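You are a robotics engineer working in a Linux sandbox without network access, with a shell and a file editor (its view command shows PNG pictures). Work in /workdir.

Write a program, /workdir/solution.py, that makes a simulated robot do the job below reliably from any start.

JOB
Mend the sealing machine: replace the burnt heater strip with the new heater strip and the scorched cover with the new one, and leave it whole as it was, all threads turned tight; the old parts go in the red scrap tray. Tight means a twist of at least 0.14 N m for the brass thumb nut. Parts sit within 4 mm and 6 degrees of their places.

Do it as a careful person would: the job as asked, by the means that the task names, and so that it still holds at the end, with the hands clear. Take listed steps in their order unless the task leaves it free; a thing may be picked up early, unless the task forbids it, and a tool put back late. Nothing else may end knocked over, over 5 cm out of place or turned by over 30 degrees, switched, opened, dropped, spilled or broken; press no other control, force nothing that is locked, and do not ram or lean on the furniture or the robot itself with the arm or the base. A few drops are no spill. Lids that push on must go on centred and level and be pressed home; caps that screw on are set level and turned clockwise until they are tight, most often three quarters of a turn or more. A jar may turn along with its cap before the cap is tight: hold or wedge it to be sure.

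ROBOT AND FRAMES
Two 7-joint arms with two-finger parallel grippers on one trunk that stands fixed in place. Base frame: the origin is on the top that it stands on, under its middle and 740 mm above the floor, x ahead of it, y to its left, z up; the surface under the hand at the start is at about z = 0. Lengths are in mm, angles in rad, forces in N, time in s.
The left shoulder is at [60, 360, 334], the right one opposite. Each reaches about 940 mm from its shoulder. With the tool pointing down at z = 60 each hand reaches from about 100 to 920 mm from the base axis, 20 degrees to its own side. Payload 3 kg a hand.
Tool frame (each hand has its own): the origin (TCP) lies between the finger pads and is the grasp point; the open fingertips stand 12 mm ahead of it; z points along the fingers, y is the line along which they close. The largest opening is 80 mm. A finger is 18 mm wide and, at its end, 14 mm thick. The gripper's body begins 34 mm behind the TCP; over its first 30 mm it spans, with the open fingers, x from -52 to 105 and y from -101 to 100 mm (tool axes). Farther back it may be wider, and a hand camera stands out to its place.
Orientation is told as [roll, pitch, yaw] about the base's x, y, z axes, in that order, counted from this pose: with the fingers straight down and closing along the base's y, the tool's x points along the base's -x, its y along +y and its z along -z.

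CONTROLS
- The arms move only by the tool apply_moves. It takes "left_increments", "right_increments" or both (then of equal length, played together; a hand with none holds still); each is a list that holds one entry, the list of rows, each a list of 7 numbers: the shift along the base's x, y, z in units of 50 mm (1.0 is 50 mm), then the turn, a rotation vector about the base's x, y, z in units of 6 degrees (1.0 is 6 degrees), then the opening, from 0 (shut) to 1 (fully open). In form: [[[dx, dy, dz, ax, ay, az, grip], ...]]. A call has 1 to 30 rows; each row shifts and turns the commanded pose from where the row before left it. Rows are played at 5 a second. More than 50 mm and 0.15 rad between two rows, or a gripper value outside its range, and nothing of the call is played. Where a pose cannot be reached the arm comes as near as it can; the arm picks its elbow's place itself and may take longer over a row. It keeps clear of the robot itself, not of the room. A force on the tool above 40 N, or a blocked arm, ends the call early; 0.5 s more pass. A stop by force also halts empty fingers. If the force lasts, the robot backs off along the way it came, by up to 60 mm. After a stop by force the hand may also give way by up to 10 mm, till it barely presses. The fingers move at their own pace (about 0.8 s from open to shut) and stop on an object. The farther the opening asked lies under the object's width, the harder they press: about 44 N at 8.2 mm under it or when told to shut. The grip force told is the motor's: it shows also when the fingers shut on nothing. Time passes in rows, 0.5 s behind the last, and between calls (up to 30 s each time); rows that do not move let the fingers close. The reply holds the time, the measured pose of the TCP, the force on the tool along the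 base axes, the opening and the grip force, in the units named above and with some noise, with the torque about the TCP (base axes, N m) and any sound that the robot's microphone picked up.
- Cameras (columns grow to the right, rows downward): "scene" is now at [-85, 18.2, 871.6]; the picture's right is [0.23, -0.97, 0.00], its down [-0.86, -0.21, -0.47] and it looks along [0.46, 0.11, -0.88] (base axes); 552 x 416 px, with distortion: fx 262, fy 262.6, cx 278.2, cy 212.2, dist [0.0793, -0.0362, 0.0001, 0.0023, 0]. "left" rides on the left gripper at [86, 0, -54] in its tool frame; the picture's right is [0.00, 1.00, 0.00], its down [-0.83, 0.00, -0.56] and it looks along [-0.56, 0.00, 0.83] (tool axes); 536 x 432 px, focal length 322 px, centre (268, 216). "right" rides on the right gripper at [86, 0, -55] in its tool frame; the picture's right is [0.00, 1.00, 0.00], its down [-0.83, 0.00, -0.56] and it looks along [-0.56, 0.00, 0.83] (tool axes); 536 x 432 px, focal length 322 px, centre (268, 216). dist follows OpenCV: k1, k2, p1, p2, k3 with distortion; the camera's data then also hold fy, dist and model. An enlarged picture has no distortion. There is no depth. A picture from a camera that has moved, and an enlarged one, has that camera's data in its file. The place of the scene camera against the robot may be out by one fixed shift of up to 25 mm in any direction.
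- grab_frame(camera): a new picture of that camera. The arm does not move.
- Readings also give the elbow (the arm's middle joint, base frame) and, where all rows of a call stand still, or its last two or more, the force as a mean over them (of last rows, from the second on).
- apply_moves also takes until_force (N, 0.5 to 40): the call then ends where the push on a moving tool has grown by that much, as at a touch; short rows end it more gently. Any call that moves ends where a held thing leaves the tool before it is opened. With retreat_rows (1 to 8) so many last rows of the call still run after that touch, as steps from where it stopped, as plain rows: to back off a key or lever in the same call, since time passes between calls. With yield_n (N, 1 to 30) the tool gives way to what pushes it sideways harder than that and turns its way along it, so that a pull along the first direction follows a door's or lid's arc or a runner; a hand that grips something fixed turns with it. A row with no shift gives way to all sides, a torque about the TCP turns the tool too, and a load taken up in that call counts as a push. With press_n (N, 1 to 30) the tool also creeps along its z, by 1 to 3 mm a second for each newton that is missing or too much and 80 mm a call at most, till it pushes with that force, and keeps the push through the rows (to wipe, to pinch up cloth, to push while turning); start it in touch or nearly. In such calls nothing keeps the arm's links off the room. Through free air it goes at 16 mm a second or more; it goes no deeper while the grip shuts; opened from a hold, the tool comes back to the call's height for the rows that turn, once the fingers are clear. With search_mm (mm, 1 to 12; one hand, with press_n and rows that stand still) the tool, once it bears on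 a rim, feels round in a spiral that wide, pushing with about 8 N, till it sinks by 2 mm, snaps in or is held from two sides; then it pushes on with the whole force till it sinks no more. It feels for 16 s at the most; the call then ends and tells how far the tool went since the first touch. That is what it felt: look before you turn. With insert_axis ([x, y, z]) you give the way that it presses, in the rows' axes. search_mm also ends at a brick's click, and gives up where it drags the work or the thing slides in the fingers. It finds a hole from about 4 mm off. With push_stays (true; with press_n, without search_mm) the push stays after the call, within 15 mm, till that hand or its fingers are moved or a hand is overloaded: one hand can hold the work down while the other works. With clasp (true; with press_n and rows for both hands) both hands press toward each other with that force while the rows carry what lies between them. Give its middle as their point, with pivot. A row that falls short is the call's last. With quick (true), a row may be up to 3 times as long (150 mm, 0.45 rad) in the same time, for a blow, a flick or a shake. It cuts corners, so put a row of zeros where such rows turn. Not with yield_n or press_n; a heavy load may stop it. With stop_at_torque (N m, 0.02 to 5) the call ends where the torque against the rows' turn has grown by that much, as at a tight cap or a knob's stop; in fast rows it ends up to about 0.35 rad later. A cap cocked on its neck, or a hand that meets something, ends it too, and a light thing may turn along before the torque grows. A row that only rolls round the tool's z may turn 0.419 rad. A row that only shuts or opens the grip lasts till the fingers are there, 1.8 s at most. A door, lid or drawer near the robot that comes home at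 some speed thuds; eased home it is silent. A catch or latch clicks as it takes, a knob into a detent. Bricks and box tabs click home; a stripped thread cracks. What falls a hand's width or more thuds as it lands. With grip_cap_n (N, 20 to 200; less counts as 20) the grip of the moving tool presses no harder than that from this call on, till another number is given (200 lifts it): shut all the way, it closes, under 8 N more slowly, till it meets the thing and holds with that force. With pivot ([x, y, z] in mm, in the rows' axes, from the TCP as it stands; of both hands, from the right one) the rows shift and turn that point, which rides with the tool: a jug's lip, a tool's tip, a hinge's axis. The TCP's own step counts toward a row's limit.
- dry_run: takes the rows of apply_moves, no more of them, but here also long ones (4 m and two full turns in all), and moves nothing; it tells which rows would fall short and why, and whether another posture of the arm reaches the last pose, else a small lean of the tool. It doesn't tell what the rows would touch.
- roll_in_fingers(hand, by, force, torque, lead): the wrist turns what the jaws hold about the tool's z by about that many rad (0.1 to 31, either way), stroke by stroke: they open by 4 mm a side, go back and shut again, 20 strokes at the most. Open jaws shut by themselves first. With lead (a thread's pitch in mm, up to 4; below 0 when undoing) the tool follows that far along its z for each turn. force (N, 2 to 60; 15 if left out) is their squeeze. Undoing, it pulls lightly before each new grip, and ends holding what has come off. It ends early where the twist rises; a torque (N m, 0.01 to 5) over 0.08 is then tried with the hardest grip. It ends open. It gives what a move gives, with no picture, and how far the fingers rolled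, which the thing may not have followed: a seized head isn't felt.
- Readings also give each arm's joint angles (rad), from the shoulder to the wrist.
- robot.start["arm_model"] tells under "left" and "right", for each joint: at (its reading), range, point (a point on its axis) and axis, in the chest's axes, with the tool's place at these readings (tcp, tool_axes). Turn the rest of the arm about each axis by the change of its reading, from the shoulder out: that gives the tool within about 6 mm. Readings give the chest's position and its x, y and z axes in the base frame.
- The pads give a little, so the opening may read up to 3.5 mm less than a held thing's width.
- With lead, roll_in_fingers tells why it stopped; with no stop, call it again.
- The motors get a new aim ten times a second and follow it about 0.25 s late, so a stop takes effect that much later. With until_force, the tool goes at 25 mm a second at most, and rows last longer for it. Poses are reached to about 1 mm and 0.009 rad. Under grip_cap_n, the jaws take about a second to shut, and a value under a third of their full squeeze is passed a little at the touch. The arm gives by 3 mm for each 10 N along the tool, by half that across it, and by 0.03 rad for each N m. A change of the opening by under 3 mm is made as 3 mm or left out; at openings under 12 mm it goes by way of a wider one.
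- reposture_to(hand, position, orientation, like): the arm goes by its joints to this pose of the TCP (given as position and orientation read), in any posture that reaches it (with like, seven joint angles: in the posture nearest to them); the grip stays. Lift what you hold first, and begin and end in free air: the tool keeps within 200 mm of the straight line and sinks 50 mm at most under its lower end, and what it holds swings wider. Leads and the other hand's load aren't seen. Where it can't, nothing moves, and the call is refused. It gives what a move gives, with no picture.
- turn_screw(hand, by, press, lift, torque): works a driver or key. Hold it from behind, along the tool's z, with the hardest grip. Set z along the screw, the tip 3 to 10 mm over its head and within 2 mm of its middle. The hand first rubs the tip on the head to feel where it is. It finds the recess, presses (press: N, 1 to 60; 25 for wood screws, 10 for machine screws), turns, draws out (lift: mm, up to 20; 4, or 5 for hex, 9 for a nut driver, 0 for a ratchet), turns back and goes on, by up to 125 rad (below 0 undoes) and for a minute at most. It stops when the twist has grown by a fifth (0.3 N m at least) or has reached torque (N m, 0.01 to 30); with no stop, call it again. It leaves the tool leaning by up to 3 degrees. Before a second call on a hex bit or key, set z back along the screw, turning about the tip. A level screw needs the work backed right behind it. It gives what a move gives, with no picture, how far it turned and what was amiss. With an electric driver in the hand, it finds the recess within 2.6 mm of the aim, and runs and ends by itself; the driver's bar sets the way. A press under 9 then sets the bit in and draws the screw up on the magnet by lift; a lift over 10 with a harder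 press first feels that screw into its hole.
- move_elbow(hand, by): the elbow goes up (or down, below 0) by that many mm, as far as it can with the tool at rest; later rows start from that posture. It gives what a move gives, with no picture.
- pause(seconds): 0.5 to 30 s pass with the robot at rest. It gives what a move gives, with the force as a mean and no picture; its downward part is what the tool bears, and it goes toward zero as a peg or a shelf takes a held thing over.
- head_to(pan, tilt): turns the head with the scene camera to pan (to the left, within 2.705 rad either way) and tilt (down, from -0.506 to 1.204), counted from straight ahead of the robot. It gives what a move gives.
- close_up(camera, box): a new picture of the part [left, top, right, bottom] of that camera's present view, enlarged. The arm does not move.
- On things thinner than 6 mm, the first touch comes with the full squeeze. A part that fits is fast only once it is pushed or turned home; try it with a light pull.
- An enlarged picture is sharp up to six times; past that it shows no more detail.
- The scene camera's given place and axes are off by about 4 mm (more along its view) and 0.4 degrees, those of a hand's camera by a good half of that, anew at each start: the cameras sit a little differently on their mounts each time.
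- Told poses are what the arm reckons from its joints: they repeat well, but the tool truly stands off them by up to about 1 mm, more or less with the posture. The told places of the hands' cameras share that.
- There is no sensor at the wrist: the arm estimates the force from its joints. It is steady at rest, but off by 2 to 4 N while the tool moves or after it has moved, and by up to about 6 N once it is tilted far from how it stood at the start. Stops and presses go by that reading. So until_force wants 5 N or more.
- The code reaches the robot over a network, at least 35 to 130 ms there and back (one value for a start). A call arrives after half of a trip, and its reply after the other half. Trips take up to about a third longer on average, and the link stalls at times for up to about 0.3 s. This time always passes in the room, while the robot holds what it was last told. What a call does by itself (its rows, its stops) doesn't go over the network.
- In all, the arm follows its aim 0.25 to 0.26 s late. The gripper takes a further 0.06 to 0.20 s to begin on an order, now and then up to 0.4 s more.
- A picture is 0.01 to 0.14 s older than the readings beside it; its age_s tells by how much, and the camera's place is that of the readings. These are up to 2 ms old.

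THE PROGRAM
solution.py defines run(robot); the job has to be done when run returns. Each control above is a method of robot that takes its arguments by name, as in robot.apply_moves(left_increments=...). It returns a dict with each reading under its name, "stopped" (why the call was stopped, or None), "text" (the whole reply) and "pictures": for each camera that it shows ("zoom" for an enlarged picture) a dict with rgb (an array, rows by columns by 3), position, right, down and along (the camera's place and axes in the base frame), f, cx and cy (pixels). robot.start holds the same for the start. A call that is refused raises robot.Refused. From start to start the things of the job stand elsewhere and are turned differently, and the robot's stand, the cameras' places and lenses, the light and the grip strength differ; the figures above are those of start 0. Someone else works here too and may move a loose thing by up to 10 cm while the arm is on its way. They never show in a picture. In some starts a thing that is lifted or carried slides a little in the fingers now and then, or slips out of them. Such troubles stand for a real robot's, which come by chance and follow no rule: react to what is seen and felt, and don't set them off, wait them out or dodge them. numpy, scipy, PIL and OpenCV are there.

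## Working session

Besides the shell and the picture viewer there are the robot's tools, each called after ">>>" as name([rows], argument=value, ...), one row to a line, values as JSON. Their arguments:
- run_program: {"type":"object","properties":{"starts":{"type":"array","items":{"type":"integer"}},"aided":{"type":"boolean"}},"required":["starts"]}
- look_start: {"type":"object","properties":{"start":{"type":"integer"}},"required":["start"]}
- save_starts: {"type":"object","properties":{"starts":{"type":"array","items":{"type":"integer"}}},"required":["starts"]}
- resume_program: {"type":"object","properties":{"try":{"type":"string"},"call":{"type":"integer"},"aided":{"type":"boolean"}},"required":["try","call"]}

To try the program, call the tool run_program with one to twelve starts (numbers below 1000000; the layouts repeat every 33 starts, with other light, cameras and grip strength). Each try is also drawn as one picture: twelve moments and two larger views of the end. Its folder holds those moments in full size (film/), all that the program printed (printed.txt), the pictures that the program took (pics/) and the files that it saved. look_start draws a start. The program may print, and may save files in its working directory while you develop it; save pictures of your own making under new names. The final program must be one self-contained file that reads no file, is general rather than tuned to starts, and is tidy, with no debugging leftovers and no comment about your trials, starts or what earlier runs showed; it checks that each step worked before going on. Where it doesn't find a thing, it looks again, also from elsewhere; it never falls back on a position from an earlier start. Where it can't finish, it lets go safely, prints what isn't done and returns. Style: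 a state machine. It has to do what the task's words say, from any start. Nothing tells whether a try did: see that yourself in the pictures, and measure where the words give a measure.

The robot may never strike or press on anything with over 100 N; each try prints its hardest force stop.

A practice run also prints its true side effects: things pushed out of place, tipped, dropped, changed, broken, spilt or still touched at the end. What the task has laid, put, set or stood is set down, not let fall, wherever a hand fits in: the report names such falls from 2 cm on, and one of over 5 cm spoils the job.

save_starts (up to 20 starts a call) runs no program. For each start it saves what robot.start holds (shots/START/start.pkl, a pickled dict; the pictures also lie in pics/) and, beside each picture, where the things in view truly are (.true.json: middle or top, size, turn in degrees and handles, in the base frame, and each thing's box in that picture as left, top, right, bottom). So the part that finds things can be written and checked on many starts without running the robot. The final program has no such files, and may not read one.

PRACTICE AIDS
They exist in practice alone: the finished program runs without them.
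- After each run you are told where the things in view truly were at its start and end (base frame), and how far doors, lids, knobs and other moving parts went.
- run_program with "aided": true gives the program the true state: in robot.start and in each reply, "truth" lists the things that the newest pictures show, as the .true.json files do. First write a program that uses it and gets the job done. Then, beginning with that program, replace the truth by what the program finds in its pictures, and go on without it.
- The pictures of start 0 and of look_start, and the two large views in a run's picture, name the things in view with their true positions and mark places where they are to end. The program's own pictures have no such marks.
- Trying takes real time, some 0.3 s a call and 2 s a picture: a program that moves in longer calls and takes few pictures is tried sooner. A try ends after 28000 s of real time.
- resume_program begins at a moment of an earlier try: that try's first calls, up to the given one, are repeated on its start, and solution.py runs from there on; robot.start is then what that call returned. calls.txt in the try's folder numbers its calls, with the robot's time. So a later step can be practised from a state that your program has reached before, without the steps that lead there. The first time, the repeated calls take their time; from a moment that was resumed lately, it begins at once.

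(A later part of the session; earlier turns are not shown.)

```bash
cd /workdir; cat src/c_vision.py src/d_hand.py
```

```text
# ----------------------------------------------------------------------------------------------------------- vision

Fit = namedtuple("Fit", "pose support merit spread")
Marks = namedtuple("Marks", "points tangents")
LYING = (2.0, 2.0, 0, 0, 0, 1.5)


class View:
    """A picture with the pose of its camera, the solids that stand in its way, and the table's colour in it."""

    def __init__(self, picture, camera, screens=(), white=None):
        self.rgb = np.asarray(picture["rgb"], np.float32)
        self.f, self.middle = float(picture["f"]), np.array([picture["cx"], picture["cy"]], float) - 0.5
        self.camera, self.screens = camera, list(screens)
        self.size = np.array(self.rgb.shape[1::-1])
        self.tone = cv2.GaussianBlur(np.sqrt(self.rgb / np.percentile(self.rgb, 90) + 0.02), (0, 0), 0.6)
        logs = np.log(cv2.GaussianBlur(self.rgb, (0, 0), 1.0) + 4)
        hues = logs[..., ::2] - logs[..., 1:2]
        self.white = np.median(hues[:300], axis=(0, 1)) if white is None else white
        self.hues = (hues - self.white).astype(np.float32)

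    def pixels(self, points):
        local = moved(inv(self.camera), points)
        return self.middle + self.f * local[..., :2] / np.maximum(local[..., 2:], 1e-3)

    def inside(self, pixels, margin):
        return ((pixels > margin) & (pixels < self.size - 1 - margin)).all(-1)

    def open_to(self, points, things, margin):
        """Which points are hidden by none of the things, each a pair of solids and a pose, grown by the margin."""
        free = np.ones(len(points), bool)
        for solids, pose in things:
            eye, local = moved(inv(pose), self.camera[:3, 3]), moved(inv(pose), points)
            for planes in (solid.planes for solid in solids if solid.planes is not None):
                gap = planes[:, :3] @ eye + planes[:, 3] - margin
                rate = (eye - local) @ planes[:, :3].T
                reach = gap / np.where(np.abs(rate) < 1e-9, 1e-9, rate)
                enter, leave = np.where(rate > 0, reach, 0).max(1), np.where(rate > 0, 1, np.minimum(reach, 1)).min(1)
                free &= enter >= leave
        return free


def sample(image, pixels):
    pixels = np.asarray(pixels, np.float32)
    return cv2.remap(image, pixels[..., 0], pixels[..., 1], cv2.INTER_LINEAR, borderMode=cv2.BORDER_REPLICATE)


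def likeness(hues, tint):
    """From 0 to 1, how near each of the hues is to the tint."""
    return np.exp(-((hues - tint) ** 2).sum(-1) / (2 * (0.05 + 0.15 * np.linalg.norm(tint)) ** 2), dtype="f")


def visible_marks(view, solids, pose, others=(), spacing=7.0):
    """Points on the edges that the view should show, in the thing's own frame; spacing is in pixels."""
    eye = moved(inv(pose), view.camera[:3, 3])
    rows = [np.zeros((0, 9))]
    for start, end, face, other_face, radius in (edge for solid in solids for edge in solid.edges):
        facing = int(face @ (eye - start) > 0) + int(other_face @ (eye - start) > 0)
        if facing == 0 or (facing == 2 and (radius > 0.9 or face @ other_face > 0.7)):
            continue
        middle, length, tangent = (start + end) / 2, np.linalg.norm(end - start), unit(end - start)
        extent = length * view.f / np.linalg.norm(eye - middle)
        count = int(np.clip(round(extent / spacing), extent > 1.2, 80))
        sharp = middle + np.outer((np.arange(count) + 0.5) / max(count, 1) - 0.5, tangent) * max(length - 2 * radius, 0)
        outward = face + other_face
        grazing = unit(np.cross(middle - eye, tangent) if facing == 1 else outward)
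        rounded = sharp + radius * (grazing * np.sign(grazing @ outward) - outward)
        rows.append(np.c_[sharp, rounded, np.tile(tangent, (count, 1))])
    sharp, points, tangents = np.split(np.concatenate(rows), 3, 1)
    world = moved(pose, sharp + 0.8 * unit(eye - sharp))
    keep = view.inside(view.pixels(world), 3) & (np.abs((unit(points - eye) * tangents).sum(1)) < 0.95)
    keep &= view.open_to(world, [(solids, pose), *others], -0.15) & view.open_to(world, view.screens, 1.2)
    return Marks(points[keep], tangents[keep])


def edge_profiles(view, pose, marks, reach):
    """For each mark: the edge strength across it, pixel by pixel, and how far each of six motions shifts it."""
    here = view.pixels(moved(pose, marks.points))
    along = unit(view.pixels(moved(pose, marks.points + 0.1 * marks.tangents)) - here)
    across = along[:, ::-1] * (1, -1)
    shifts = np.stack([((view.pixels(moved(pose @ nudge(0.01 * step), marks.points)) - here) * across).sum(1) / 0.01
                       for step in np.eye(6)], 1)
    line = here[:, None] + np.arange(-reach - 1, reach + 2)[:, None] * across[:, None]
    tone = sum(sample(view.tone, line + side * along[:, None]) for side in (-2, -1, 0, 1, 2)) / 5
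    return np.linalg.norm(tone[:, 2:] - tone[:, :-2], axis=2), shifts


def nearest_edges(strength, reach):
    """The offset and the strength of the best edge near the middle of each profile."""
    before, at, after = strength[:, :-2], strength[:, 1:-1], strength[:, 2:]
    offsets = np.arange(1 - reach, reach) + 0.5 * (after - before) / np.maximum(2 * at - before - after, 1e-6)
    peak = np.where((at >= before) & (at > after), at, 0)
    best = np.argmax(np.sqrt(peak) * np.exp(-0.5 * (np.clip(offsets, -9, 9) / 1.6) ** 2), 1)[:, None]
    return np.take_along_axis(offsets, best, 1)[:, 0], np.take_along_axis(peak, best, 1)[:, 0]


def sweep(views, marks, pose, spans):
    """The motion, within the spans, that lays the marks on the most edge."""
    reach = 45
    strength, shifts = map(np.concatenate, zip(*(edge_profiles(v, pose, m, reach) for v, m in zip(views, marks))))
    steps = np.ceil(spans * np.abs(shifts).max(0) / 1.8)
    while np.prod(2 * steps + 1) * len(shifts) > 6e6:
        steps[np.argmax(steps)] -= 1
    grid = np.array(list(itertools.product(*(np.linspace(-s, s, 2 * int(n) + 1) * (n > 0)
                                             for s, n in zip(spans, steps)))))
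    blur = np.median(np.linalg.norm(shifts * spans / np.maximum(steps, 1), axis=1)) / 3
    edge = strength / (strength + 0.06)
    edge = gaussian_filter1d(edge - gaussian_filter1d(edge, 4, axis=1), max(blur, 0.3), axis=1)
    columns = np.clip(np.rint(grid @ shifts.T).astype(int) + reach, 0, 2 * reach)
    weight = 1 / np.sqrt(((np.abs(unit(shifts[:, :3]) @ unit(shifts[:, :3]).T)) > 0.9).sum(1).clip(8))
    score = edge[np.arange(len(shifts)), columns] @ weight / weight.sum()
    return grid[np.argmax(score - 0.002 * ((grid / np.maximum(spans, 1e-9)) ** 2).sum(1))]


def fit(views, solids, pose, spans=LYING, others=(), loose=None):
    """Lay a thing's edges on those in the views.

    spans tells how far it may be off in each of the six motions of its own frame; loose may free further motions for
    the last, fine steps. The result holds the share of the marks that found an edge (support), the same with weak
    edges counting less (merit), and how well each motion is known.
    """
    spans = np.array(spans, float)
    doubt = np.maximum(spans, 1e-4) if loose is None else np.maximum(spans, loose).clip(1e-4)
    total, first = np.zeros(6), pose
    for round_ in range(5):
        if round_ < 2:
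            marks = [visible_marks(view, solids, pose, others) for view in views]
            views, marks = [v for v, m in zip(views, marks) if len(m.points)], [m for m in marks if len(m.points)]
            if sum(len(m.points) for m in marks) < 6:
                return Fit(first, 0.0, 0.0, np.full(6, np.inf))
        if round_ == 0:
            step = sweep(views, marks, pose, spans)
        else:
            strength, shifts = map(np.concatenate, zip(*(edge_profiles(v, pose, m, 4) for v, m in zip(views, marks))))
            offset, peak = nearest_edges(strength, 4)
            step, leeway = np.zeros(6), np.maximum(1.2, 0.35 * np.linalg.norm(shifts[:, :3], axis=1))
            for scale in np.outer((1.0, 0.7, 0.5), leeway):
                weight = peak ** 2 / (peak ** 2 + 0.04 ** 2) / (1 + ((offset - shifts @ step) / scale) ** 2) ** 2
                normal = shifts.T @ (shifts * weight[:, None]) + np.diag(1 / doubt ** 2)
                step = np.linalg.solve(normal, shifts.T @ (weight * offset) - total / doubt ** 2)
        pose, total = pose @ nudge(step), total + step
    peak *= np.abs(offset - shifts @ step) < np.maximum(leeway, np.minimum(2.2 * leeway - 1.2, 3))
    crosswise = np.abs(np.concatenate([m.tangents for m in marks])[:, 1]) > 0.7

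    def share(found, prior, count):
        """The few crosswise marks alone tell the place along a long thing, so they count for a third."""
        return sum(part * (found[group].sum() + prior * count) / (group.sum() + count)
                   for part, group in ((1 / 3, crosswise), (2 / 3, ~crosswise)))

    return Fit(pose, share(peak > 0.02, 0.6, 2), share(peak ** 2 / (peak ** 2 + 0.06 ** 2), 0.3, 8),
               np.sqrt(np.diag(inv(normal))))


def face_of(part):
    """Corners of the patch that has the part's colour."""
    if part.face is None:
        return part.solids[0].corners[4:]
    x, y, z = part.face
    return np.array([(-x, -y, z), (x, -y, z), (x, y, z), (-x, y, z)], float)


def colour_share(views, part, pose, others=()):
    """The share of the part's visible face that has its colour."""
    if part.tint is None:
        return 1.0
    a, b, _, d = face_of(part)
    steps = np.linspace(0.1, 0.9, 9)
    points = moved(pose, [a + i * (b - a) + j * (d - a) + (0, 0, 0.5) for i in steps for j in steps])
    alike, own = [], [] if part.lie else [(part.solids, pose)]
    for view in views:
        pixels = view.pixels(points)
        shown = view.inside(pixels, 1) & view.open_to(points, [*view.screens, *others, *own], 0)
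        alike.extend(likeness(sample(view.hues, pixels[None])[0, shown], part.tint) > 0.2)
    return np.mean(alike) if len(alike) > 3 else 1.0


def stencil(count, grain, outlines):
    """Lines (pairs of ends) and filled polygons drawn on a square that wraps round its corner."""
    canvas = np.zeros((count, count), np.uint8)
    for outline in outlines:
        points = np.rint((outline / grain + count // 2) * 16).astype(np.int32)
        if len(points) == 2:
            cv2.line(canvas, *map(tuple, points.tolist()), 255, 1, cv2.LINE_AA, 4)
        else:
            cv2.fillConvexPoly(canvas, points, 255, cv2.LINE_AA, 4)
    return np.fft.ifftshift(canvas).astype(np.float32) / 255


def edge_mask(view, things):
    """An image that is 1 along the edges of the things, and 0 elsewhere."""
    mask = np.zeros(view.rgb.shape[:2], np.float32)
    for solids, pose in things:
        for u, v in view.pixels(moved(pose, visible_marks(view, solids, pose, spacing=3).points)):
            cv2.circle(mask, (round(u), round(v)), 8, 1, -1)
    return mask


def candidates(view, part, guess, reach, swing, most=6, apart=2, known=()):
    """The likeliest level poses of a part within reach (mm) and swing (degrees) of the guess, and at its height.

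    They lie more than apart steps of the search from one another. The edges of the known things do not count.
    """
    grain, mask = part.grain, edge_mask(view, known)
    count = next_fast_len(int((2 * reach + 1.15 * part.length + 30) / grain))
    axis = (np.arange(count) - count // 2) * grain
    plan = np.stack(np.meshgrid(axis, axis), -1)
    blur = max(0.4 * grain * view.f / np.linalg.norm(view.camera[:3, 3] - guess[:3, 3]), 0.3)

    def from_above(image, height):
        points = np.dstack([plan + guess[:2, 3], np.full((count, count), guess[2, 3] + height)])
        pixels = view.pixels(points)
        free = view.open_to(points[::4, ::4].reshape(-1, 3), view.screens, 2).reshape(points[::4, ::4].shape[:2])
        shown = view.inside(pixels, 2) & free.repeat(4, 0).repeat(4, 1)[:count, :count] & (sample(mask, pixels) < 0.5)
        return sample(cv2.GaussianBlur(image, (0, 0), blur), pixels), shown

    layers = {}
    for start, end, face, other_face, _ in (edge for solid in part.solids for edge in solid.edges):
        run = complex(*(end - start)[:2])
        if max(face[2], other_face[2]) > 0.8 and abs(start[2] - end[2]) < 1 and (part in NUTS or abs(run) > 15):
            layers.setdefault(round(start[2]), {}).setdefault(round(np.angle(run) % np.pi, 2), []).append([start, end])
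    fields = {}
    for height in layers:
        tone, shown = from_above(view.tone, height)
        slope = cv2.Sobel(tone, -1, 1, 0) / 8 + 1j * cv2.Sobel(tone, -1, 0, 1) / 8
        fields[height] = fft2(-(slope ** 2).sum(2) / ((np.abs(slope) ** 2).sum(2) + 0.025 ** 2) * shown)
    if part.tint is not None:
        like, shown = from_above(likeness(view.hues, part.tint), face_of(part)[0, 2])
        colour = fft2(np.where(shown, like, 0.2))

    turns = 0 if part in NUTS else int(swing * np.radians(part.length) / grain / 3)
    best, best_yaw = np.full((2, count, count), -np.inf)
    for yaw in heading(guess) + swing * np.arange(-turns, turns + 1) / max(turns, 1):
        def drawn(outlines):
            return stencil(count, grain, [moved(flat(yaw=yaw), outline)[:, :2] for outline in outlines])
        patterns = {height: sum(drawn(lines) * np.exp(2j * (direction + np.radians(yaw)), dtype=np.complex64)
                                for direction, lines in groups.items()) for height, groups in layers.items()}
        spectrum = sum(fields[height] * fft2(pattern).conj() for height, pattern in patterns.items())
        spectrum /= sum(np.abs(pattern).sum() for pattern in patterns.values())
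        if part.tint is not None:
            face = face_of(part)
            inner = drawn([face])
            ring = drawn([face + 26 * np.sign(face)]) - drawn([face + 14 * np.sign(face)])
            spectrum += colour * fft2(inner / inner.sum() - 0.6 * ring / ring.sum()).conj()
        score = ifft2(spectrum).real
        best, best_yaw = np.maximum(score, best), np.where(score > best, yaw, best_yaw)
    peaks = np.argwhere((best == maximum_filter(best, 2 * apart + 1)) & (np.linalg.norm(plan, axis=2) < reach))
    peaks = sorted(map(tuple, peaks), key=lambda peak: -best[peak])[:most]
    return [flat(*(plan[peak] + guess[:2, 3]), guess[2, 3], best_yaw[peak]) for peak in peaks]
# ------------------------------------------------------------------------------------------------------------ a hand

FULL_OPENING, EMPTY = 80.0, 2.0
ROWS_A_CALL = 30


class Setback(Exception):
    """Something went otherwise than planned; the step may be tried again."""


class Lost(Setback):
    """A thing is not where it should be, and has to be looked for near that pose."""

    def __init__(self, part, near, how):
        super().__init__(f"the {part.name} {how}")
        self.part, self.near = part, near


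class Hand:
    """An arm with its gripper and its camera.

    aim and opening are what it was last told. load is the part that it holds, and held is that part's pose in the
    tool's frame.
    """

    def __init__(self, robot, side, readings):
        self.robot, self.side, self.readings = robot, side, readings
        self.sign = 1 if side == "left" else -1
        self.shoulder = np.array([60.0, 360.0 * self.sign, 334.0])
        self.aim, self.opening = self.pose, min(self.read("width"), FULL_OPENING)
        self.mount = self.white = self.load = self.held = None
        self.heard = ""

    def read(self, name):
        return self.readings[f"{self.side}_{name}"]

    @property
    def pose(self):
        turn = Rotation.from_euler("xyz", self.read("orientation")).as_matrix()
        return rigid(turn @ FINGERS_DOWN, self.read("position"))

    def call(self, control, **arguments):
        reply = getattr(self.robot, control)(**arguments)
        self.readings.update(reply)
        self.heard += str(reply.get("heard", ""))
        return reply

    def bearing(self, pose):
        """The direction from the shoulder to a pose, in degrees."""
        return np.degrees(np.arctan2(*(pose[:3, 3] - self.shoulder)[1::-1]))

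    def wrist_yaw(self, pose):
        """The tool's yaw, counted the way round that the wrist can turn."""
        middle = self.bearing(pose) - 45 * self.sign
        return middle + wrap(np.degrees(np.arctan2(-pose[1, 0] - pose[0, 1], pose[1, 1] - pose[0, 0])) - middle)

    def between(self, start, end, shares):
        """Poses at these shares of the straight way from start to end."""
        yaw, turn = self.wrist_yaw(start), self.wrist_yaw(end) - self.wrist_yaw(start)
        first, last = flat(yaw=-yaw) @ rigid(start[:3, :3]), flat(yaw=-yaw - turn) @ rigid(end[:3, :3])
        tip, shift = np.degrees(turn_between(first, last)), end[:3, 3] - start[:3, 3]
        return [flat(*(start[:3, 3] + s * shift), yaw + s * turn) @ nudge([0, 0, 0, *(s * tip)]) @ first
                for s in shares]

    def swing(self, start, end):
        """The degrees that the tool turns from start to end."""
        return max(abs(self.wrist_yaw(end) - self.wrist_yaw(start)),
                   np.degrees(np.linalg.norm(turn_between(start, end))))

    def trace(self, corners, pace, turn=7.0):
        """Poses along a way through the corners, at most pace (mm) and turn (degrees) apart."""
        poses = []
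        for start, end in zip(corners, corners[1:]):
            count = int(max(np.linalg.norm((end - start)[:3, 3]) / pace, self.swing(start, end) / turn) - 1e-6) + 1
            poses += self.between(start, end, np.arange(1, count + 1) / count)
        return poses

    def increments(self, steps):
        before = [self.aim] + [pose for pose, _ in steps]
        rows = [[*(pose - last)[:3, 3] / 50, *np.degrees(turn_between(last, pose)) / 6, opening / FULL_OPENING]
                for last, (pose, opening) in zip(before, steps)]
        return {f"{self.side}_increments": [np.array(rows).tolist()]}

    def reaches(self, poses):
        """How many of the poses the arm would reach, one after the other."""
        report = self.robot.dry_run(**self.increments([(pose, self.opening) for pose in poses]))["text"]
        short = re.search(r"row (\d+)", report)
        return int(short.group(1)) - 1 if short else len(poses)

    def play(self, steps, **options):
        """Go through the steps, each a pose and an opening. Tells whether it was stopped on the way."""
        for first in range(0, len(steps), ROWS_A_CALL):
            batch = steps[first:first + ROWS_A_CALL]
            reply = self.call("apply_moves", **self.increments(batch), **options)
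            halted = bool(reply["stopped"]) or any("out of reach" in key for key in reply)
            self.aim, self.opening = batch[-1]
            if halted or np.linalg.norm((self.pose - self.aim)[:3, 3]) > 5:
                self.aim = self.pose
            if self.load and (self.read("width") < EMPTY or "left the tool" in str(reply["stopped"])):
                part, self.load = self.load, None
                raise Lost(part, self.pose @ self.held, "has left the fingers")
            if halted:
                return True
        return False

    def follow(self, poses, opening=None, **options):
        return self.play([(pose, self.opening if opening is None else opening) for pose in poses], **options)

    def move(self, *corners, pace=40.0, **options):
        """Go straight from corner to corner, and wait a row at each so that it is not cut."""
        return self.follow(self.trace([self.aim, *(pose for pose in corners for _ in range(2))], pace), **options)

    def feel(self, rise, pace=0.7, force=6.0):
        """Go slowly up or down. Tells whether that much force came up before the end."""
        return self.move(raised(self.aim, rise), pace=pace, until_force=force)

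    def creep(self, goal, slow=4.0, force=8.0):
        """Go toward a goal till that much force comes up, over the last stretch at a slow pace."""
        way = (goal - self.aim)[:3, 3]
        near = flat(*-unit(way) * min(slow, np.linalg.norm(way))) @ goal
        self.follow(self.trace([self.aim, near], 2.5) + self.trace([near, goal, goal], 0.7), until_force=force)

    def release(self, rise):
        """Ease off after a press, and lift the hand away."""
        self.follow([self.aim] * 6, press_n=2)
        self.move(raised(self.aim, rise), pace=10)
        self.aim = self.pose

    def grip(self, opening):
        self.follow([self.aim] * 2, opening)

    def grip_nothing(self, opening):
        self.load = None
        self.grip(opening)

    def rolled(self, degrees, opening):
        """Steps that roll the tool about its own axis, clockwise as seen from behind it."""
        count = int(abs(degrees) / 23) + 1
        return [(self.aim @ flat(yaw=degrees * (i + 1) / count), opening) for i in range(count)]

    def twist(self):
        """The torque about the upright, as the mean of a few readings."""
        return np.mean([self.call("pause", seconds=0.5)[f"{self.side}_torque"][2] for _ in range(3)])

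    def settle(self, goal, points, tolerance=0.35, tries=6):
        """Come down onto the goal, aiming off against the joints' play till the points (tool frame) are there."""
        aim = goal
        for _ in range(tries):
            if self.move(raised(aim, 3), aim):
                raise Setback(f"the {self.side} hand was stopped on its way")
            if np.linalg.norm((moved(goal, points) - moved(self.pose, points))[:, :2], axis=1).max() < tolerance:
                return
            turn = Rotation.from_rotvec(0.75 * turn_between(self.pose, goal)).as_matrix()
            aim = rigid(turn @ aim[:3, :3], aim[:3, 3] + 0.75 * (goal - self.pose)[:3, 3])

    def take_posture(self, pose, joints):
        """Take the tool to a pose through free air, with the arm near these joint angles."""
        orientation = Rotation.from_matrix(pose[:3, :3] @ FINGERS_DOWN).as_euler("xyz")
        self.call("reposture_to", hand=self.side, position=pose[:3, 3].tolist(),
                  orientation=orientation.tolist(), like=list(joints))
        self.aim = self.pose

    def raise_elbow(self):
        """The elbow sinks sideways with every sweep of the arm, which costs the wrist some of its range."""
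        if abs(self.read("joint angles")[2]) > 0.6:
            self.call("move_elbow", hand=self.side, by=120)
            self.aim = self.pose

    def calibrate(self):
        """Find the camera's true place on the gripper from where it sees the open fingers. Tells whether it did."""
        picture = self.call("grab_frame", camera=self.side)["pictures"][self.side]
        axes = Rotation.from_matrix(np.array([picture["right"], picture["down"], picture["along"]]).T).as_matrix()
        view = View(picture, inv(self.pose) @ rigid(axes, picture["position"]))
        pads = fit([view], pad_lines(FULL_OPENING), np.eye(4), (8, 8, 8, 0, 0, 0), loose=(0, 0, 0, 0.3, 0.05, 0.3))
        if pads.support > 0.75:
            self.mount, self.white = inv(pads.pose) @ view.camera, view.white
        return self.mount is not None

    def view(self, box=None):
        """What the hand's camera sees, or the box of it enlarged."""
        if box is None:
            picture = self.call("grab_frame", camera=self.side)["pictures"][self.side]
        else:
            picture = self.call("close_up", camera=self.side, box=box)["pictures"]["zoom"]
        return View(picture, self.pose @ self.mount, [(fingers(self.read("width")), self.pose)], self.white)
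```

```bash
cd /workdir; cat src/e_room.py src/f_looking.py
```

```text
# -------------------------------------------------------------------------------------------- the room and its ways

CELL, MAP_CORNER, MAP_CELLS = 4.0, np.array([-100.0, -800.0]), (220, 400)
FAR = 35.0
# How far (mm) a load may slide down in the fingers on the way, and how far (degrees) it may tip.
MOST_SLIDE, MOST_TIP = 6.0, 8.0


def spread_out(points, poses):
    """The points at each of the poses, as an array of poses by four by points."""
    return np.array(poses, np.float32) @ np.c_[points, np.ones(len(points))].T.astype(np.float32)


def planes_of(things):
    """The planes of each solid of the things, in the base frame."""
    return [(solid.planes @ inv(pose)).astype(np.float32)
            for solids, pose in things for solid in solids if solid.planes is not None]


def gaps(points, poses, things):
    """For each pose of the points, how far they keep from the things; more than FAR counts as FAR."""
    cloud = spread_out(points, poses)
    extent = np.array(list(itertools.product(*zip(cloud.min((0, 2)), cloud.max((0, 2)))))).T
    near = [planes for planes in planes_of(things) if (planes @ extent).min(1).max() < FAR]
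    return np.min([np.full(len(cloud), FAR), *((planes @ cloud).max(1).min(1) for planes in near)], axis=0)


def relief(things, margin):
    """A map of how high the things stand, each grown by the margin."""
    x, y = (MAP_CORNER + CELL * np.indices(MAP_CELLS).reshape(2, -1).T).T.astype(np.float32)
    heights = np.zeros(len(x))
    for a, b, c, d in (planes.T[..., None] for planes in planes_of(things)):
        upper = c[:, 0] > -1e-4
        meets = (margin - d - a * x - b * y) / np.where(np.abs(c) < 1e-4, 1e-4, c)
        top = meets[upper].min(0)
        heights = np.maximum(heights, np.where(top > meets[~upper].max(0), top, 0))
    return heights.reshape(MAP_CELLS)


def elbow_slack(hand, pose):
    """How much nearer to the shoulder the wrist could come before the elbow is fully bent."""
    axis = pose[..., :3, 2]
    inward = hand.shoulder - (pose[..., :3, 3] - 207 * axis)
    aside = inward - axis * (inward * axis).sum(-1, keepdims=True)
    return np.linalg.norm(inward - 88 * unit(aside), axis=-1) - 212


class Room:
    """Where each thing was last seen or left, and how a hand gets past them."""

    def __init__(self):
        self.at = {}
        self.body = skin(HAND_BODY)
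        self.leaflet = [ALL_THINGS], np.eye(4)

    def on_sealer(self, pose):
        x, y, z = (inv(self.at[SEALER]) @ pose)[:3, 3]
        return abs(x) < 150 and -85 < y < 35 and DECK - 5 < z < 90

    def in_tray(self, part):
        if part not in self.at:
            return False
        x, y, z = np.abs(moved(inv(self.at[TRAY]) @ self.at[part], part.bulk.corners)).max(0)
        return x < 152 and y < 72 and z < 45

    def seat(self, part):
        return self.at[SEALER] @ part.seat

    def seated(self, part):
        """Whether a part lies on its seat; a nut may still stand at the top of its thread."""
        if part not in self.at or part.lie:
            return False
        local = inv(self.seat(part)) @ self.at[part]
        if part in NUTS:
            return np.linalg.norm(local[:2, 3]) < 4 and local[2, 3] < THREAD_LENGTH + 3
        ends = moved(local, [(s * part.length / 2, 0, 0) for s in SIDES])
        return abs(local[0, 3]) < 3.5 and np.abs(ends[:, 1:]).max() < 4 and local[2, 2] > 0.99

    def free_places(self, part):
        """Places on the table for a part, the best first: roomy, and neither near the arm's foot nor the wall."""
        edge = min(-TABLE_RIGHT[0], self.at[SEALER][1, 3] - TABLE_RIGHT[1])
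        places = [flat(x, y, 0, yaw) for x in range(70, 551, 30) for y in range(-480, 241, 15) for yaw in (0, 90, -90)]
        others = [([other.bulk], pose) for other, pose in self.at.items() if other is not part]
        room = gaps(skin([block(both(part.length / 2), both(48), (0, 24))], 12), places, others + self.bounds())
        room = np.minimum(room, [moved(place, part.bulk.corners)[:, 1].min() - edge for place in places])
        awkward = [(abs(place[0, 3] - 460) + abs(heading(place) - 5) + abs(place[1, 3] + 100) / 5) / 6
                   for place in places]
        return [places[i] for i in np.argsort(awkward - room) if room[i] > 5]

    def rests(self, part):
        """Where a part may wait for its turn, the best first: nuts on the sealer, spares in their tray."""
        own = [self.at[SPARES_TRAY] @ SPARE_RESTS[part] @ flat(yaw=yaw) for yaw in (0, 180)] if part in SPARES else []
        if part in NUTS:
            twins = [pose for nut, pose in self.at.items() if nut in NUTS and nut is not part]
            own = [self.at[SEALER] @ rest @ flat(yaw=yaw) for rest in NUT_RESTS for yaw in (0, 90, 180, -90)]
            own = [rest for rest in own if all(distance(rest, twin) > 42 for twin in twins)]
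        return own + self.free_places(part)

    def parked(self, part):
        """Whether a part lies out of the way: on the table or, if it is a nut, at one of the nuts' rests."""
        rests = [self.at[SEALER] @ rest for rest in NUT_RESTS if part in NUTS]
        return part in self.at and (self.at[part][2, 3] < 1 or any(distance(rest, self.at[part]) < 8 for rest in rests))

    def note(self, part, pose):
        """Keep a thing's new pose; what lies on the sealer goes along with it."""
        if part is SEALER and SEALER in self.at:
            for rider in [other for other, place in self.at.items() if self.on_sealer(place)]:
                self.at[rider] = pose @ inv(self.at[SEALER]) @ self.at[rider]
        self.at[part] = pose

    def things(self, *without):
        """The solids of what may hide a thing or stand in the way, each with its pose."""
        known = [([TABLE], np.eye(4))] + [(part.solids, pose) for part, pose in self.at.items() if part not in without]
        return known + ([(SEALER_ARM, self.at[SEALER])] if SEALER in self.at else [])

    def bounds(self):
        """The room that a hand stays out of."""
        left = min(TABLE_LEFT[0], self.at[SEALER][1, 3] + TABLE_LEFT[1]) if SEALER in self.at else TABLE_LEFT[0]
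        return [(FIXTURES, np.eye(4)), ([SIDE_WALL], flat(y=left)), self.leaflet]

    def admits(self, hand, poses):
        """Whether the hand's body is clear of everything at these poses, and within the arm's range."""
        slack = elbow_slack(hand, np.array(poses))
        return (-12 < slack.min() and slack.max() < 520
                and gaps(self.body, poses, self.bounds() + self.things()).min() > 2)

    def ways(self, hand, goal):
        """Ways over all things to the goal, from the best on: short, easy for the arm, and low if it has a load."""
        slid = [flat(z=MOST_SLIDE) @ pitched(tip) @ hand.held for tip in both(MOST_TIP)] if hand.load else []
        load = np.concatenate([skin(fingers(hand.read("width"))), *(moved(at, skin([hand.load.bulk])) for at in slid)])
        points = np.r_[self.body, load]
        ground = np.maximum(relief(self.bounds(), -1), relief([([LOW_THINGS], np.eye(4)), *self.things()], 9))
        start, found = hand.aim, []
        shares = np.linspace(0, 1, int(max(distance(start, goal) / 24, hand.swing(start, goal) / 6.9)) + 2)
        straight = np.array(hand.between(start, goal, shares))
        sideways = unit(np.cross((0, 0, 1), (goal - start)[:3, 3]))
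        for turning in ((0, 1), (0, 0.5), (0.5, 1)):
            turned = np.array(hand.between(start, goal, np.interp(shares, turning, (0, 1))))
            for aside, where in itertools.product((0, -40, 40, -90, 90, -150, 150, -220, 220), (0.5, 0.25, 0.75)):
                poses, detour = turned.copy(), np.interp(shares, (0, where, 1), (0, aside, 0))
                poses[:, :3, 3] = straight[:, :3, 3] + np.outer(detour, sideways)
                x, y, z, _ = spread_out(points, poses).swapaxes(0, 1)
                cells = tuple(np.rint((along - corner) / CELL).astype(int).clip(0, count - 1)
                              for along, corner, count in zip((x, y), MAP_CORNER, MAP_CELLS))
                sunk = ground[cells] - z
                poses[:, 2, 3] += maximum_filter1d(sunk[:, sunk[0] < 200].max(1).clip(0), 3)
                way = [start, *poses, goal]
                length = np.linalg.norm(np.diff(np.array(way)[:, :3, 3], axis=0), axis=1).sum()
                cramped = np.maximum(10 - elbow_slack(hand, poses), 0).max() ** 2
                fall = 6 * poses[:, 2, 3].mean() if hand.load else 0
                brush = 60 * max(-gaps(load, poses, [(SHOULDERS, np.eye(4))]).min(), 0) if hand.load else 0
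                if poses[:, 2, 3].max() < 460:
                    found.append((length + cramped + fall + brush + 30 * (turning != (0, 1)), way))
        return [way for _, way in sorted(found, key=lambda entry: entry[0])]

    def route(self, hand, goal, then=()):
        """A way to the goal that the arm can follow, and go on from to the poses in then; or None."""
        ways = self.ways(hand, goal) if self.admits(hand, [goal, *then]) else []
        for way in ways[:3] + ways[3:30:4]:
            poses = [*way[1:-2:len(way) // 12 + 1], way[-2], goal, *then]
            if hand.reaches(poses) == len(poses):
                return way
        return None

    def travel(self, hand, goal, then=(), opening=None):
        """Take the hand to the goal if there is a way, and tell whether there was. An empty hand takes the opening."""
        way, opening = self.route(hand, goal, then), None if hand.load else opening
        if way and hand.follow(hand.trace([*way[:2], *way[1:-1], *way[-2:], goal], 40), opening):
            raise Setback(f"the {hand.side} hand was stopped on its way")
        return way is not None
# ---------------------------------------------------------------------------------------------------- finding things

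ASIDE = {"left": tool_at(520, 440, 420), "right": tool_at(400, -250, 350)}
# The arms' usual joints there, and the left one's with its shoulder turned away so that the other gets at the left nut.
POSTURES = {"left": (-0.25, -0.3, 0.1, 2.17, 0.0, 1.27, -0.2), "right": (0.3, -0.5, 0.0, 2.5, 0.0, 1.1, 0.3)}
LEFT_TUCKED_AWAY = (1.0, -0.57, -0.97, 2.14, -0.47, 1.37, 0.2)
# Where the camera goes, about the place where a thing went missing; and the heights at which it is looked for.
SEARCH_ROUND = ((0, 0), (0, -90), (-80, 0), (0, 90), (80, 0), (0, -230), (0, 230), (-150, -130), (-150, 130),
                (190, -130), (190, 130))
SEARCH_HEIGHTS = (3, 19, 35, 52, 70)
Sighting = namedtuple("Sighting", "merit sure lie pose middle")


def lookouts(hand, place, away):
    """Tool poses from which the camera looks at a place from that far away, the steepest views first."""
    for lean, yaw in itertools.product((30, 10, -10), (0, hand.bearing(place))):
        tool = tool_at(yaw=yaw, lean=lean)
        yield flat(*place[:3, 3] - moved(tool @ hand.mount, (0, 0, away))) @ tool


def rested(part, pose):
    """A part's pose, laid level on one of the surfaces if it is nearly there."""
    laid = level(pose, min(SURFACES, key=lambda z: abs(z - pose[2, 3])))
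    off = moved(laid, part.bulk.corners) - moved(pose, part.bulk.corners)
    return laid if np.abs(off[:, 2]).max() < 3.5 else pose


class Looker:
    """Both hands, of which one is at work at a time, and how its camera keeps track of the things."""

    def __init__(self, robot):
        readings = dict(robot.start)
        self.left, self.right = Hand(robot, "left", readings), Hand(robot, "right", readings)
        self.hand, self.room = self.left, Room()
        self.at = self.room.at

    def go_aside(self, hand, to_rest=False):
        """Take a hand aside, and its arm into the posture for work or for rest."""
        if not self.room.travel(hand, ASIDE[hand.side], opening=FULL_OPENING):
            hand.move(raised(hand.aim, max(ASIDE[hand.side][2, 3] - hand.aim[2, 3], 0)), pace=10, until_force=15)
        hand.take_posture(ASIDE[hand.side], LEFT_TUCKED_AWAY if to_rest and hand is self.left else POSTURES[hand.side])

    def use(self, hand):
        """Bring a hand to work, and the other one to rest."""
        if hand is not self.hand:
            self.go_aside(self.hand, to_rest=True)
            self.hand = hand
            self.go_aside(hand)

    def can_go(self, goal, **options):
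        return self.room.travel(self.hand, goal, **options)

    def go(self, goal, **options):
        if not self.can_go(goal, **options):
            raise Setback(f"the {self.hand.side} hand finds no way")

    def look_at(self, place, away):
        """Turn the camera on a place. Tells whether the hand got there."""
        return any(self.can_go(pose, opening=FULL_OPENING) for pose in lookouts(self.hand, place, away))

    def look(self, box=None):
        """A view from the hand; a whole one also tells anew how its load lies in the fingers."""
        hand = self.hand
        view = hand.view(box)
        if hand.load and box is None:
            self.check_hold(view)
        if hand.load:
            view.screens.append(([hand.load.bulk], hand.pose @ hand.held))
        return view

    def check_hold(self, view):
        """Find how the load lies in the fingers. It may have slid down, and tipped about the line between them."""
        hand, part = self.hand, self.hand.load
        spans = (0, 0, 2, 0, 0, 0) if part in NUTS else (3, 0, 1.5, 0, 2, 0)
        loose = (0, 0.2, 0, 0, 0, 0) if part in NUTS else (0, 0.3, 0, 0, 0, 0.5)

        def slid(sink, tip):
            seen = fit([view], part.solids, raised(hand.pose @ pitched(tip) @ hand.held, -sink), spans, loose=loose)
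            return seen._replace(support=seen.support - 0.003 * (abs(sink) + abs(tip)))

        best = slid(0, 0)
        if best.support < 0.85:
            tips = (0,) if part in NUTS else range(-12, 13, 4)
            best = max((slid(sink, tip) for sink in (-2, 0, 3, 6, 9) for tip in tips), key=lambda seen: seen.support)
        if best.support > 0.5:
            hand.held = inv(hand.pose) @ best.pose

    def judged(self, views, part, seen):
        """A fit, with no support where the colour is wrong or where the part's twin is known to lie."""
        coloured = colour_share(views, part, seen.pose, self.room.things(part)) > 0.4
        twin = any(other is not part and other.kind == part.kind and distance(place, seen.pose) < 12
                   for other, place in self.at.items())
        return seen if coloured and not twin else seen._replace(support=0.0, merit=0.0)

    def match(self, views, part, pose):
        """Fit a part that lies near a pose, as high and as tilted as that."""
        spans = (12 if part in STRIPS else 4, 4, 0, 0, 0, 0 if part.round else 2 if part.length > 30 else 10)
        seen = fit(views, part.solids, pose, spans, self.room.things(part), loose=(0, 0, 0.7, 0, 0, 0))
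        return self.judged(views, part, seen._replace(pose=pose @ level(inv(pose) @ seen.pose, 0)))

    def scan(self, view, part, guess, reach, swing):
        """Fits of a part at its likeliest places round a guess."""
        found = [self.match([view], part, pose) for pose in candidates(view, part, guess, reach, swing)]
        return [seen for seen in found if seen.spread[:2].max() < 1.5]

    def find(self, part, middle):
        """Look for a part that has not been seen yet, far round the middle of where it belongs."""
        if part not in self.at:
            best = max(self.scan(self.look(), part, middle, 180, 35), key=lambda seen: seen.merit, default=None)
            if best is None or best.support < (0.5 if part.tint else 0.65):
                raise Lost(part, middle, "is not in sight")
            self.room.note(part, best.pose)

    def spot(self, part, view=None):
        """See a part where it was left, or else near there. Returns how far it was off."""
        view, known = view or self.look(), self.at[part]
        stayed = best = self.match([view], part, known)
        if stayed.support < 0.9:
            best = max([stayed, *self.scan(view, part, known, 130, 20)],
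                       key=lambda seen: seen.merit + 0.06 * (seen is stayed))
        off = distance(best.pose, known) + abs(np.radians(heading(inv(known) @ best.pose))) * part.length / 2
        if best.support < (0.8 if off > 12 else 0.5 if part.tint else 0.65):
            raise Lost(part, known, "is not seen where it was left")
        self.room.note(part, best.pose)
        return off

    def try_lie(self, views, part, lie, middle):
        """Fit a part to several views, taking it to lie in a certain way with its middle near a pose."""
        part.assume(lie)
        centre, others = flat(*part.bulk.corners.mean(0)), self.room.things(part)
        if part in NUTS:
            stages = [(6, 6, 10, 0, 0, 0), (2, 2, 2, 0, 0, 0 if part.round else 15)]
        elif part.hold:
            stages = [(0, 8, 10, 0, 20, 4), (25, 2, 2, 0, 0, 0), (0, 5, 7, 15, 0, 0)]
        else:
            stages = [(12, 12, 0, 0, 0, 3)]
        pose = middle @ inv(centre)
        for spans in stages:
            seen = fit(views, part.solids, pose, spans, others, loose=(3, 3, 3, 6, 4, 2) if part.hold else None)
            pose = seen.pose
        seen = self.judged(views, part, seen)
        lies_there = abs(gaps(skin(part.solids), [pose], others)[0]) < 4 and seen.spread[:3].max() < 1.5
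        usual = lie == 0 and part not in NUTS
        merit = (seen.support + seen.merit) / 2 + 0.08 * usual + 0.2 * lies_there - 0.1 * abs(pose[2, 1])
        return Sighting(merit, lies_there and seen.support > 0.92 - 0.02 * len(views), lie, pose, pose @ centre)

    def recognise(self, views, part, guesses):
        """The likeliest way that a part lies: upright at one of the guesses, or otherwise at one of the best."""
        found = sorted((self.try_lie(views, part, 0, guess) for guess in guesses), key=lambda seen: -seen.merit)
        places = [seen.middle for k, seen in enumerate(found)
                  if all(np.linalg.norm((other.middle - seen.middle)[:3, 3]) > 8 for other in found[:k])][:3]
        if part in NUTS:
            others = [(UPSIDE_DOWN, np.eye(4))] + [(1, flat(yaw=yaw)) for yaw in range(0, 360, 30)]
        else:
            others = [(lie, rolled(roll)) for lie in range(4) for roll in (0, -30, 30) if part.hold][1:]
        for place, (lie, turn) in itertools.product(places, others):
            found.append(self.try_lie(views, part, lie, place @ rolled(-roll_of(place)) @ turn))
        return max(found, key=lambda seen: seen.merit)

    def seek(self, part, near):
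        """Look down round a place from one side after the other till the views agree on where a part lies."""
        views, guesses = [], []
        for shift in SEARCH_ROUND:
            place = level(flat(*shift) @ near, 30)
            if self.look_at(place, 220 + 0.6 * part.length):
                views.append(self.look())
                views[-1].screens += self.room.bounds()
                guesses += self.guesses(views, part, place)
            if len(views) > 2 and guesses:
                seen = self.recognise(views, part, guesses)
                guesses = [seen.middle]
                if seen.sure:
                    part.assume(seen.lie)
                    self.room.note(part, rested(part, seen.pose))
                    self.review(views)
                    return
        raise Setback(f"the {part.name} is nowhere to be seen")

    def review(self, views):
        """See whether the sealer and the trays have been nudged."""
        for thing in (thing for thing in (SEALER, TRAY, SPARES_TRAY) if thing in self.at):
            seen = fit(views, thing.solids, self.at[thing], (12, 12, 0, 0, 0, 3), self.room.things(thing))
            if seen.support > 0.8 and seen.spread[:2].max() < 0.3:
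                self.room.note(thing, seen.pose)

    def guesses(self, views, part, place):
        """Where the last view may show the middle of a part. In every other view, known edges are passed over."""
        part.assume(UPSIDE_DOWN if len(views) % 3 == 0 else 0)
        heights, swing = (SEARCH_HEIGHTS, 90) if part.hold else ((0,), 40)
        known = self.room.things(part) if len(views) % 2 else ()
        return [pose @ flat(*part.bulk.corners.mean(0)) for height in heights
                for pose in candidates(views[-1], part, level(place, height), 170, swing, 3, 15, known)]
```

```bash
cd /workdir; cat src/g_handling.py
```

```text
# ------------------------------------------------------------------------------------------------ taking and putting

HIGH_HOVER, LOW_HOVER = 85.0, 32.0
# The moves (x, y, z and yaw) by which a part may be dragged, the shortest first.
DRAGS = sorted(itertools.product(range(-150, 151, 25), range(-200, 201, 25), (0,), range(-80, 81, 20)),
               key=lambda drag: np.linalg.norm(np.multiply(drag, (1, 1, 1, 1.5))))[1:]


def approach(grasp):
    return raised(grasp, HIGH_HOVER), backed(grasp, LOW_HOVER), grasp


def righting_tips(part):
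    """How a part is tipped when it is set down, so that it falls upright; the surest first."""
    if not part.lie:
        return [np.eye(4)]
    if part in NUTS:
        return [pitched(tip) for tip in (-65, -55, 55)]
    return [rolled(tip if part.lie > UPSIDE_DOWN else -tip) for tip in (25, 18, 0)]


class Handler(Looker):
    """What both hands can do with any part."""

    def seat_for(self, hand, part):
        """A part's seat, turned so that the hand that brings it has its camera toward its own arm."""
        return self.room.seat(part) @ flat(yaw=180 if hand is self.left else 0)

    def hands_for(self, part):
        return (self.left, self.right) if part in SPARES else (self.right,)

    def turns(self, hand, part):
        """The poses that are the same to a part, each with a cost: it is best with the camera toward the own arm."""
        pose = self.at[part]
        if part.round:
            square = heading(self.at[SEALER]) - 90 - heading(pose)
            return [(pose @ flat(yaw=square + yaw), abs(yaw) / 45) for yaw in range(-150, 181, 30)]
        return [(way, abs(wrap(heading(way) - hand.bearing(way))) / 20) for way in (pose, pose @ flat(yaw=180))]

    def grasps(self, hand, part, bound_for):
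        """Ways to hold a part, the handiest first: the part's pose, and the tool's pose in that.

        They leave room for the hand, both here and at the poses that the part is bound for.
        """
        along, height, lean, opening, width, side = part.hold
        tips, things = np.r_[skin(fingers(opening), 5), skin(fingers(width + 2), 5)], self.room.things(part)
        leans = [other for other in range(lean - 40, 39, 8) if other > -12]
        shifts = (0,) if part in NUTS else (0, 8, -8, -20, 25, -50, 50)
        options = [(cost + abs(other - lean) / 7 + abs(shift) / 25, pose, tool_at(-along - shift, 0, height, 0, other))
                   for pose, cost in self.turns(hand, part) for other in leans for shift in shifts]
        for _, pose, grasp in sorted(options, key=lambda option: option[0]):
            rises = [raised(grasp, rise) for rise in np.arange(0, side - 2 - moved(grasp, tips)[:, 2].min(), 0.5)]
            free = np.flatnonzero(gaps(tips, pose @ np.array(rises), things) > 1) if rises else []
            if len(free) and self.room.admits(hand, [place @ rises[free[0]] for place in (pose, *bound_for)]):
                yield pose, rises[free[0]]

    def hover(self, part, skip):
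        """Bring a hand over a part, passing by so many ways to hold it. Returns the grasp in the part's frame, if any.

        A grasp in which the part can go straight to its seat comes first.
        """
        seatable = part in (FRAME, *SPARES) and not part.lie
        for to_seat, hand in itertools.product((True, False) if seatable else (False,), self.hands_for(part)):
            grasps = list(itertools.islice(self.grasps(hand, part, [self.seat_for(hand, part)] * to_seat), 14))
            for pose, grasp in grasps[skip:] + grasps[:skip]:
                self.use(hand)
                high, *lower = approach(pose @ grasp)
                if self.can_go(high, then=lower, opening=part.hold.opening):
                    part.assume(part.lie if pose is self.at[part] else -part.lie)
                    self.at[part] = pose
                    hand.raise_elbow()
                    return grasp
        return None

    def presses(self, hand, part, opening):
        """Tool poses with both fingertips on a part's back, one behind the other, and clear of all else."""
        pose, tips = self.at[part], skin(fingers(opening), 5)
        back = skin(part.solids, 3)
        back = back[np.abs(back[:, 0]) < 70]
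        _, y, z = back[back[:, 2] > back[:, 2].max() - 1].T
        spots = [(0, 0)] if part in NUTS else [(along, across) for along in (0, 25, -25, 50, -50, 90, -90)
                                               for across in (y.max() - 4, y.min() + 4, y.max() + 3, y.min() - 3)
                                               if abs(along) < part.length / 2 - 30]
        turns = range(0, 360, 20) if part in NUTS else (90, -90)
        for lean, spot, turn in itertools.product((0, 10, -10, 20, -20), spots, turns):
            press = backed(tool_at(*moved(pose, (*spot, z.max())), heading(pose) + turn, lean), FINGERTIP)
            if gaps(tips, [press], self.room.things(part))[0] > 1.5 and self.room.admits(hand, [press]):
                yield press

    def drags(self, hand, part):
        """Ways for a part past all things to where the hand can take it, each as the moves from where it lies."""
        pose, (along, height, lean, opening, _, _) = self.at[part], part.hold
        about, things = flat(*pose[:2, 3]), self.room.things(part) + self.room.bounds()
        outline, tips = skin([part.bulk]) + (0, 0, 4), skin(fingers(opening + 12))
        least = min(gaps(outline, [pose], things)[0], 3) - 0.5
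        for drag in DRAGS:
            moves = np.array([about @ flat(*np.multiply(drag, share)) @ inv(about) for share in np.linspace(0, 1, 9)])
            if gaps(outline, moves @ pose, things).min() > least:
                goal = moves[-1] @ level(pose, moved(pose, part.bulk.corners)[:, 2].min())
                tools = [goal @ flat(yaw=turn) @ tool_at(-along, 0, max(height, 17), 0, tip)
                         for turn in (0, 180) for tip in {0, lean}]
                if any(gaps(tips, [tool], things)[0] > 1 and self.room.admits(hand, [tool @ flat(y=-12), tool @ flat(y=12)])
                       and self.room.route(hand, raised(tool, HIGH_HOVER), [tool]) for tool in tools):
                    yield moves

    def dislodge(self, part):
        """Drag a loose part out to where there is room for the hand, pressing lightly on its back."""
        opening = 0 if part in NUTS else 45
        for hand in () if self.room.seated(part) else self.hands_for(part)[::-1]:
            self.use(hand)
            presses = list(itertools.islice(self.presses(hand, part, opening), 8))
            for moves, press in itertools.product(itertools.islice(self.drags(hand, part), 5 * bool(presses)), presses):
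                if self.can_go(raised(press, 45), then=moves @ press, opening=opening):
                    if self.spot(part) < 4:
                        hand.creep(raised(press, -6), 14, 6)
                        hand.follow(hand.trace([hand.aim] * 2 + [*moves @ hand.aim], 4, 2), press_n=7)
                        hand.release(45)
                        self.seek(part, moves[-1] @ self.at.pop(part))
                    return
        raise Setback(f"no hand can get at the {part.name}")

    def close_in(self, part, grasp):
        """From the hover, bring the open fingers round a part, watching that it stays. Tells whether they are."""
        hand, watched = self.hand, SEALER if part in STRIPS and self.room.seated(part) else part
        if self.spot(watched) > 12:
            return False
        hand.move(backed(self.at[part] @ grasp, LOW_HOVER))
        if self.spot(watched) > 8:
            return False
        goal = self.at[part] @ grasp
        hand.settle(backed(goal, LOW_HOVER), [(0, 0, 0), (0, 40, 0)], 0.6, 3)
        start = hand.aim
        hand.creep(backed(start, -LOW_HOVER))
        if (inv(goal) @ hand.pose)[2, 3] > -2.5 and self.spot(watched) < 3:
            return True
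        hand.move(backed(start, 20))
        return False

    def close_on(self, part):
        """Shut the fingers on a part, which centres and squares it between them. Tells whether they have it."""
        hand = self.hand
        hand.grip(0)
        if hand.read("width") < EMPTY or (abs(hand.read("width") - part.hold.width) > 2.2 and not part.lie):
            hand.grip(part.hold.opening)
            return False
        lying = inv(hand.pose) @ self.at.pop(part)
        hand.load = part
        hand.held = flat(lying[0, 3], 0, lying[2, 3]) @ pitched(np.degrees(np.arctan2(lying[0, 2], lying[2, 2])))
        return True

    def lift(self, part, pull):
        """Get hold of a part and pull it up with no more than that force. Tells whether it came; if not it is left."""
        for attempt in range(6):
            grasp = self.hover(part, max(attempt - 1, 0))
            if grasp is None:
                self.dislodge(part)
            elif self.close_in(part, grasp):
                if self.close_on(part):
                    break
                self.hand.move(backed(self.hand.aim, HIGH_HOVER))
        else:
            raise Setback(f"the fingers do not get hold of the {part.name}")
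        hand, start = self.hand, self.hand.aim
        if hand.feel(24, min(pull / 9, 1.5), pull):
            hand.move(start, pace=2.5, until_force=8)
            self.let_go()
            return False
        hand.move(raised(hand.aim, 10))
        self.look()
        return True

    def take(self, part, pull=12.0):
        if self.hand.load is not part and not self.lift(part, pull):
            raise Setback(f"the {part.name} does not come free")

    def let_go(self, place=None):
        """Open the fingers and draw back. The load stays at the place, or else as it was held."""
        hand, part = self.hand, self.hand.load
        self.at[part] = hand.pose @ hand.held if place is None else place
        hand.grip_nothing(part.hold.opening)
        hand.move(backed(hand.aim, 20), pace=10)
        hand.move(raised(hand.aim, HIGH_HOVER - 20))

    def lower_onto(self, place, above, tolerance=0.35, slow=30.0):
        """Lower the load from that far above a place till it touches. Returns how far it then is above the place."""
        hand = self.hand
        goal, half = place @ inv(hand.held), hand.load.length / 2
        hand.settle(raised(goal, above), moved(hand.held, [(-half, 0, 0), (half, 0, 0)]), tolerance)
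        hand.creep(raised(hand.aim, goal[2, 3] - hand.pose[2, 3] - 3), slow, 6)
        if hand.pose[2, 3] - goal[2, 3] > 1.5:
            self.look()
        return (hand.pose @ hand.held - place)[2, 3]

    def landing(self, place, tip):
        """The load's pose when, tipped so, it or the fingers touch the floor of a place."""
        hand, load = self.hand, corners_of(self.hand.load.solids)
        pose = place @ tip @ flat(z=-load[:, 2].mean())
        points = np.r_[load, moved(inv(hand.held), corners_of(fingers(hand.read("width"))))]
        return raised(pose, place[2, 3] - moved(pose, points)[:, 2].min())

    def put(self, places, tips=(np.eye(4),)):
        """Set the load down on the first of the places that the hand can get to."""
        hand, part = self.hand, self.hand.load
        doubt = 16 if part.lie else 5
        for tip, place in itertools.product(tips, places):
            goal = self.landing(place, tip) @ inv(hand.held)
            if self.can_go(raised(goal, 25 + doubt + part.length / 14), then=[goal]):
                break
        else:
            raise Setback(f"there is no room for the {part.name}")
        self.look()
        if self.lower_onto(self.landing(place, tip), 15 + doubt, 1.5, 4 + doubt) > doubt:
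            hand.move(raised(hand.aim, 25), pace=10)
            raise Setback(f"the {part.name} does not come to lie")
        hand.move(raised(hand.aim, 1.5))
        self.let_go(place)

    def lay_down(self):
        """Lay the load upright where it can wait and be taken well."""
        part = self.hand.load
        self.put(self.room.rests(part), righting_tips(part))
        if part.lie:
            self.seek(part, self.at[part])
        else:
            self.spot(part)
```

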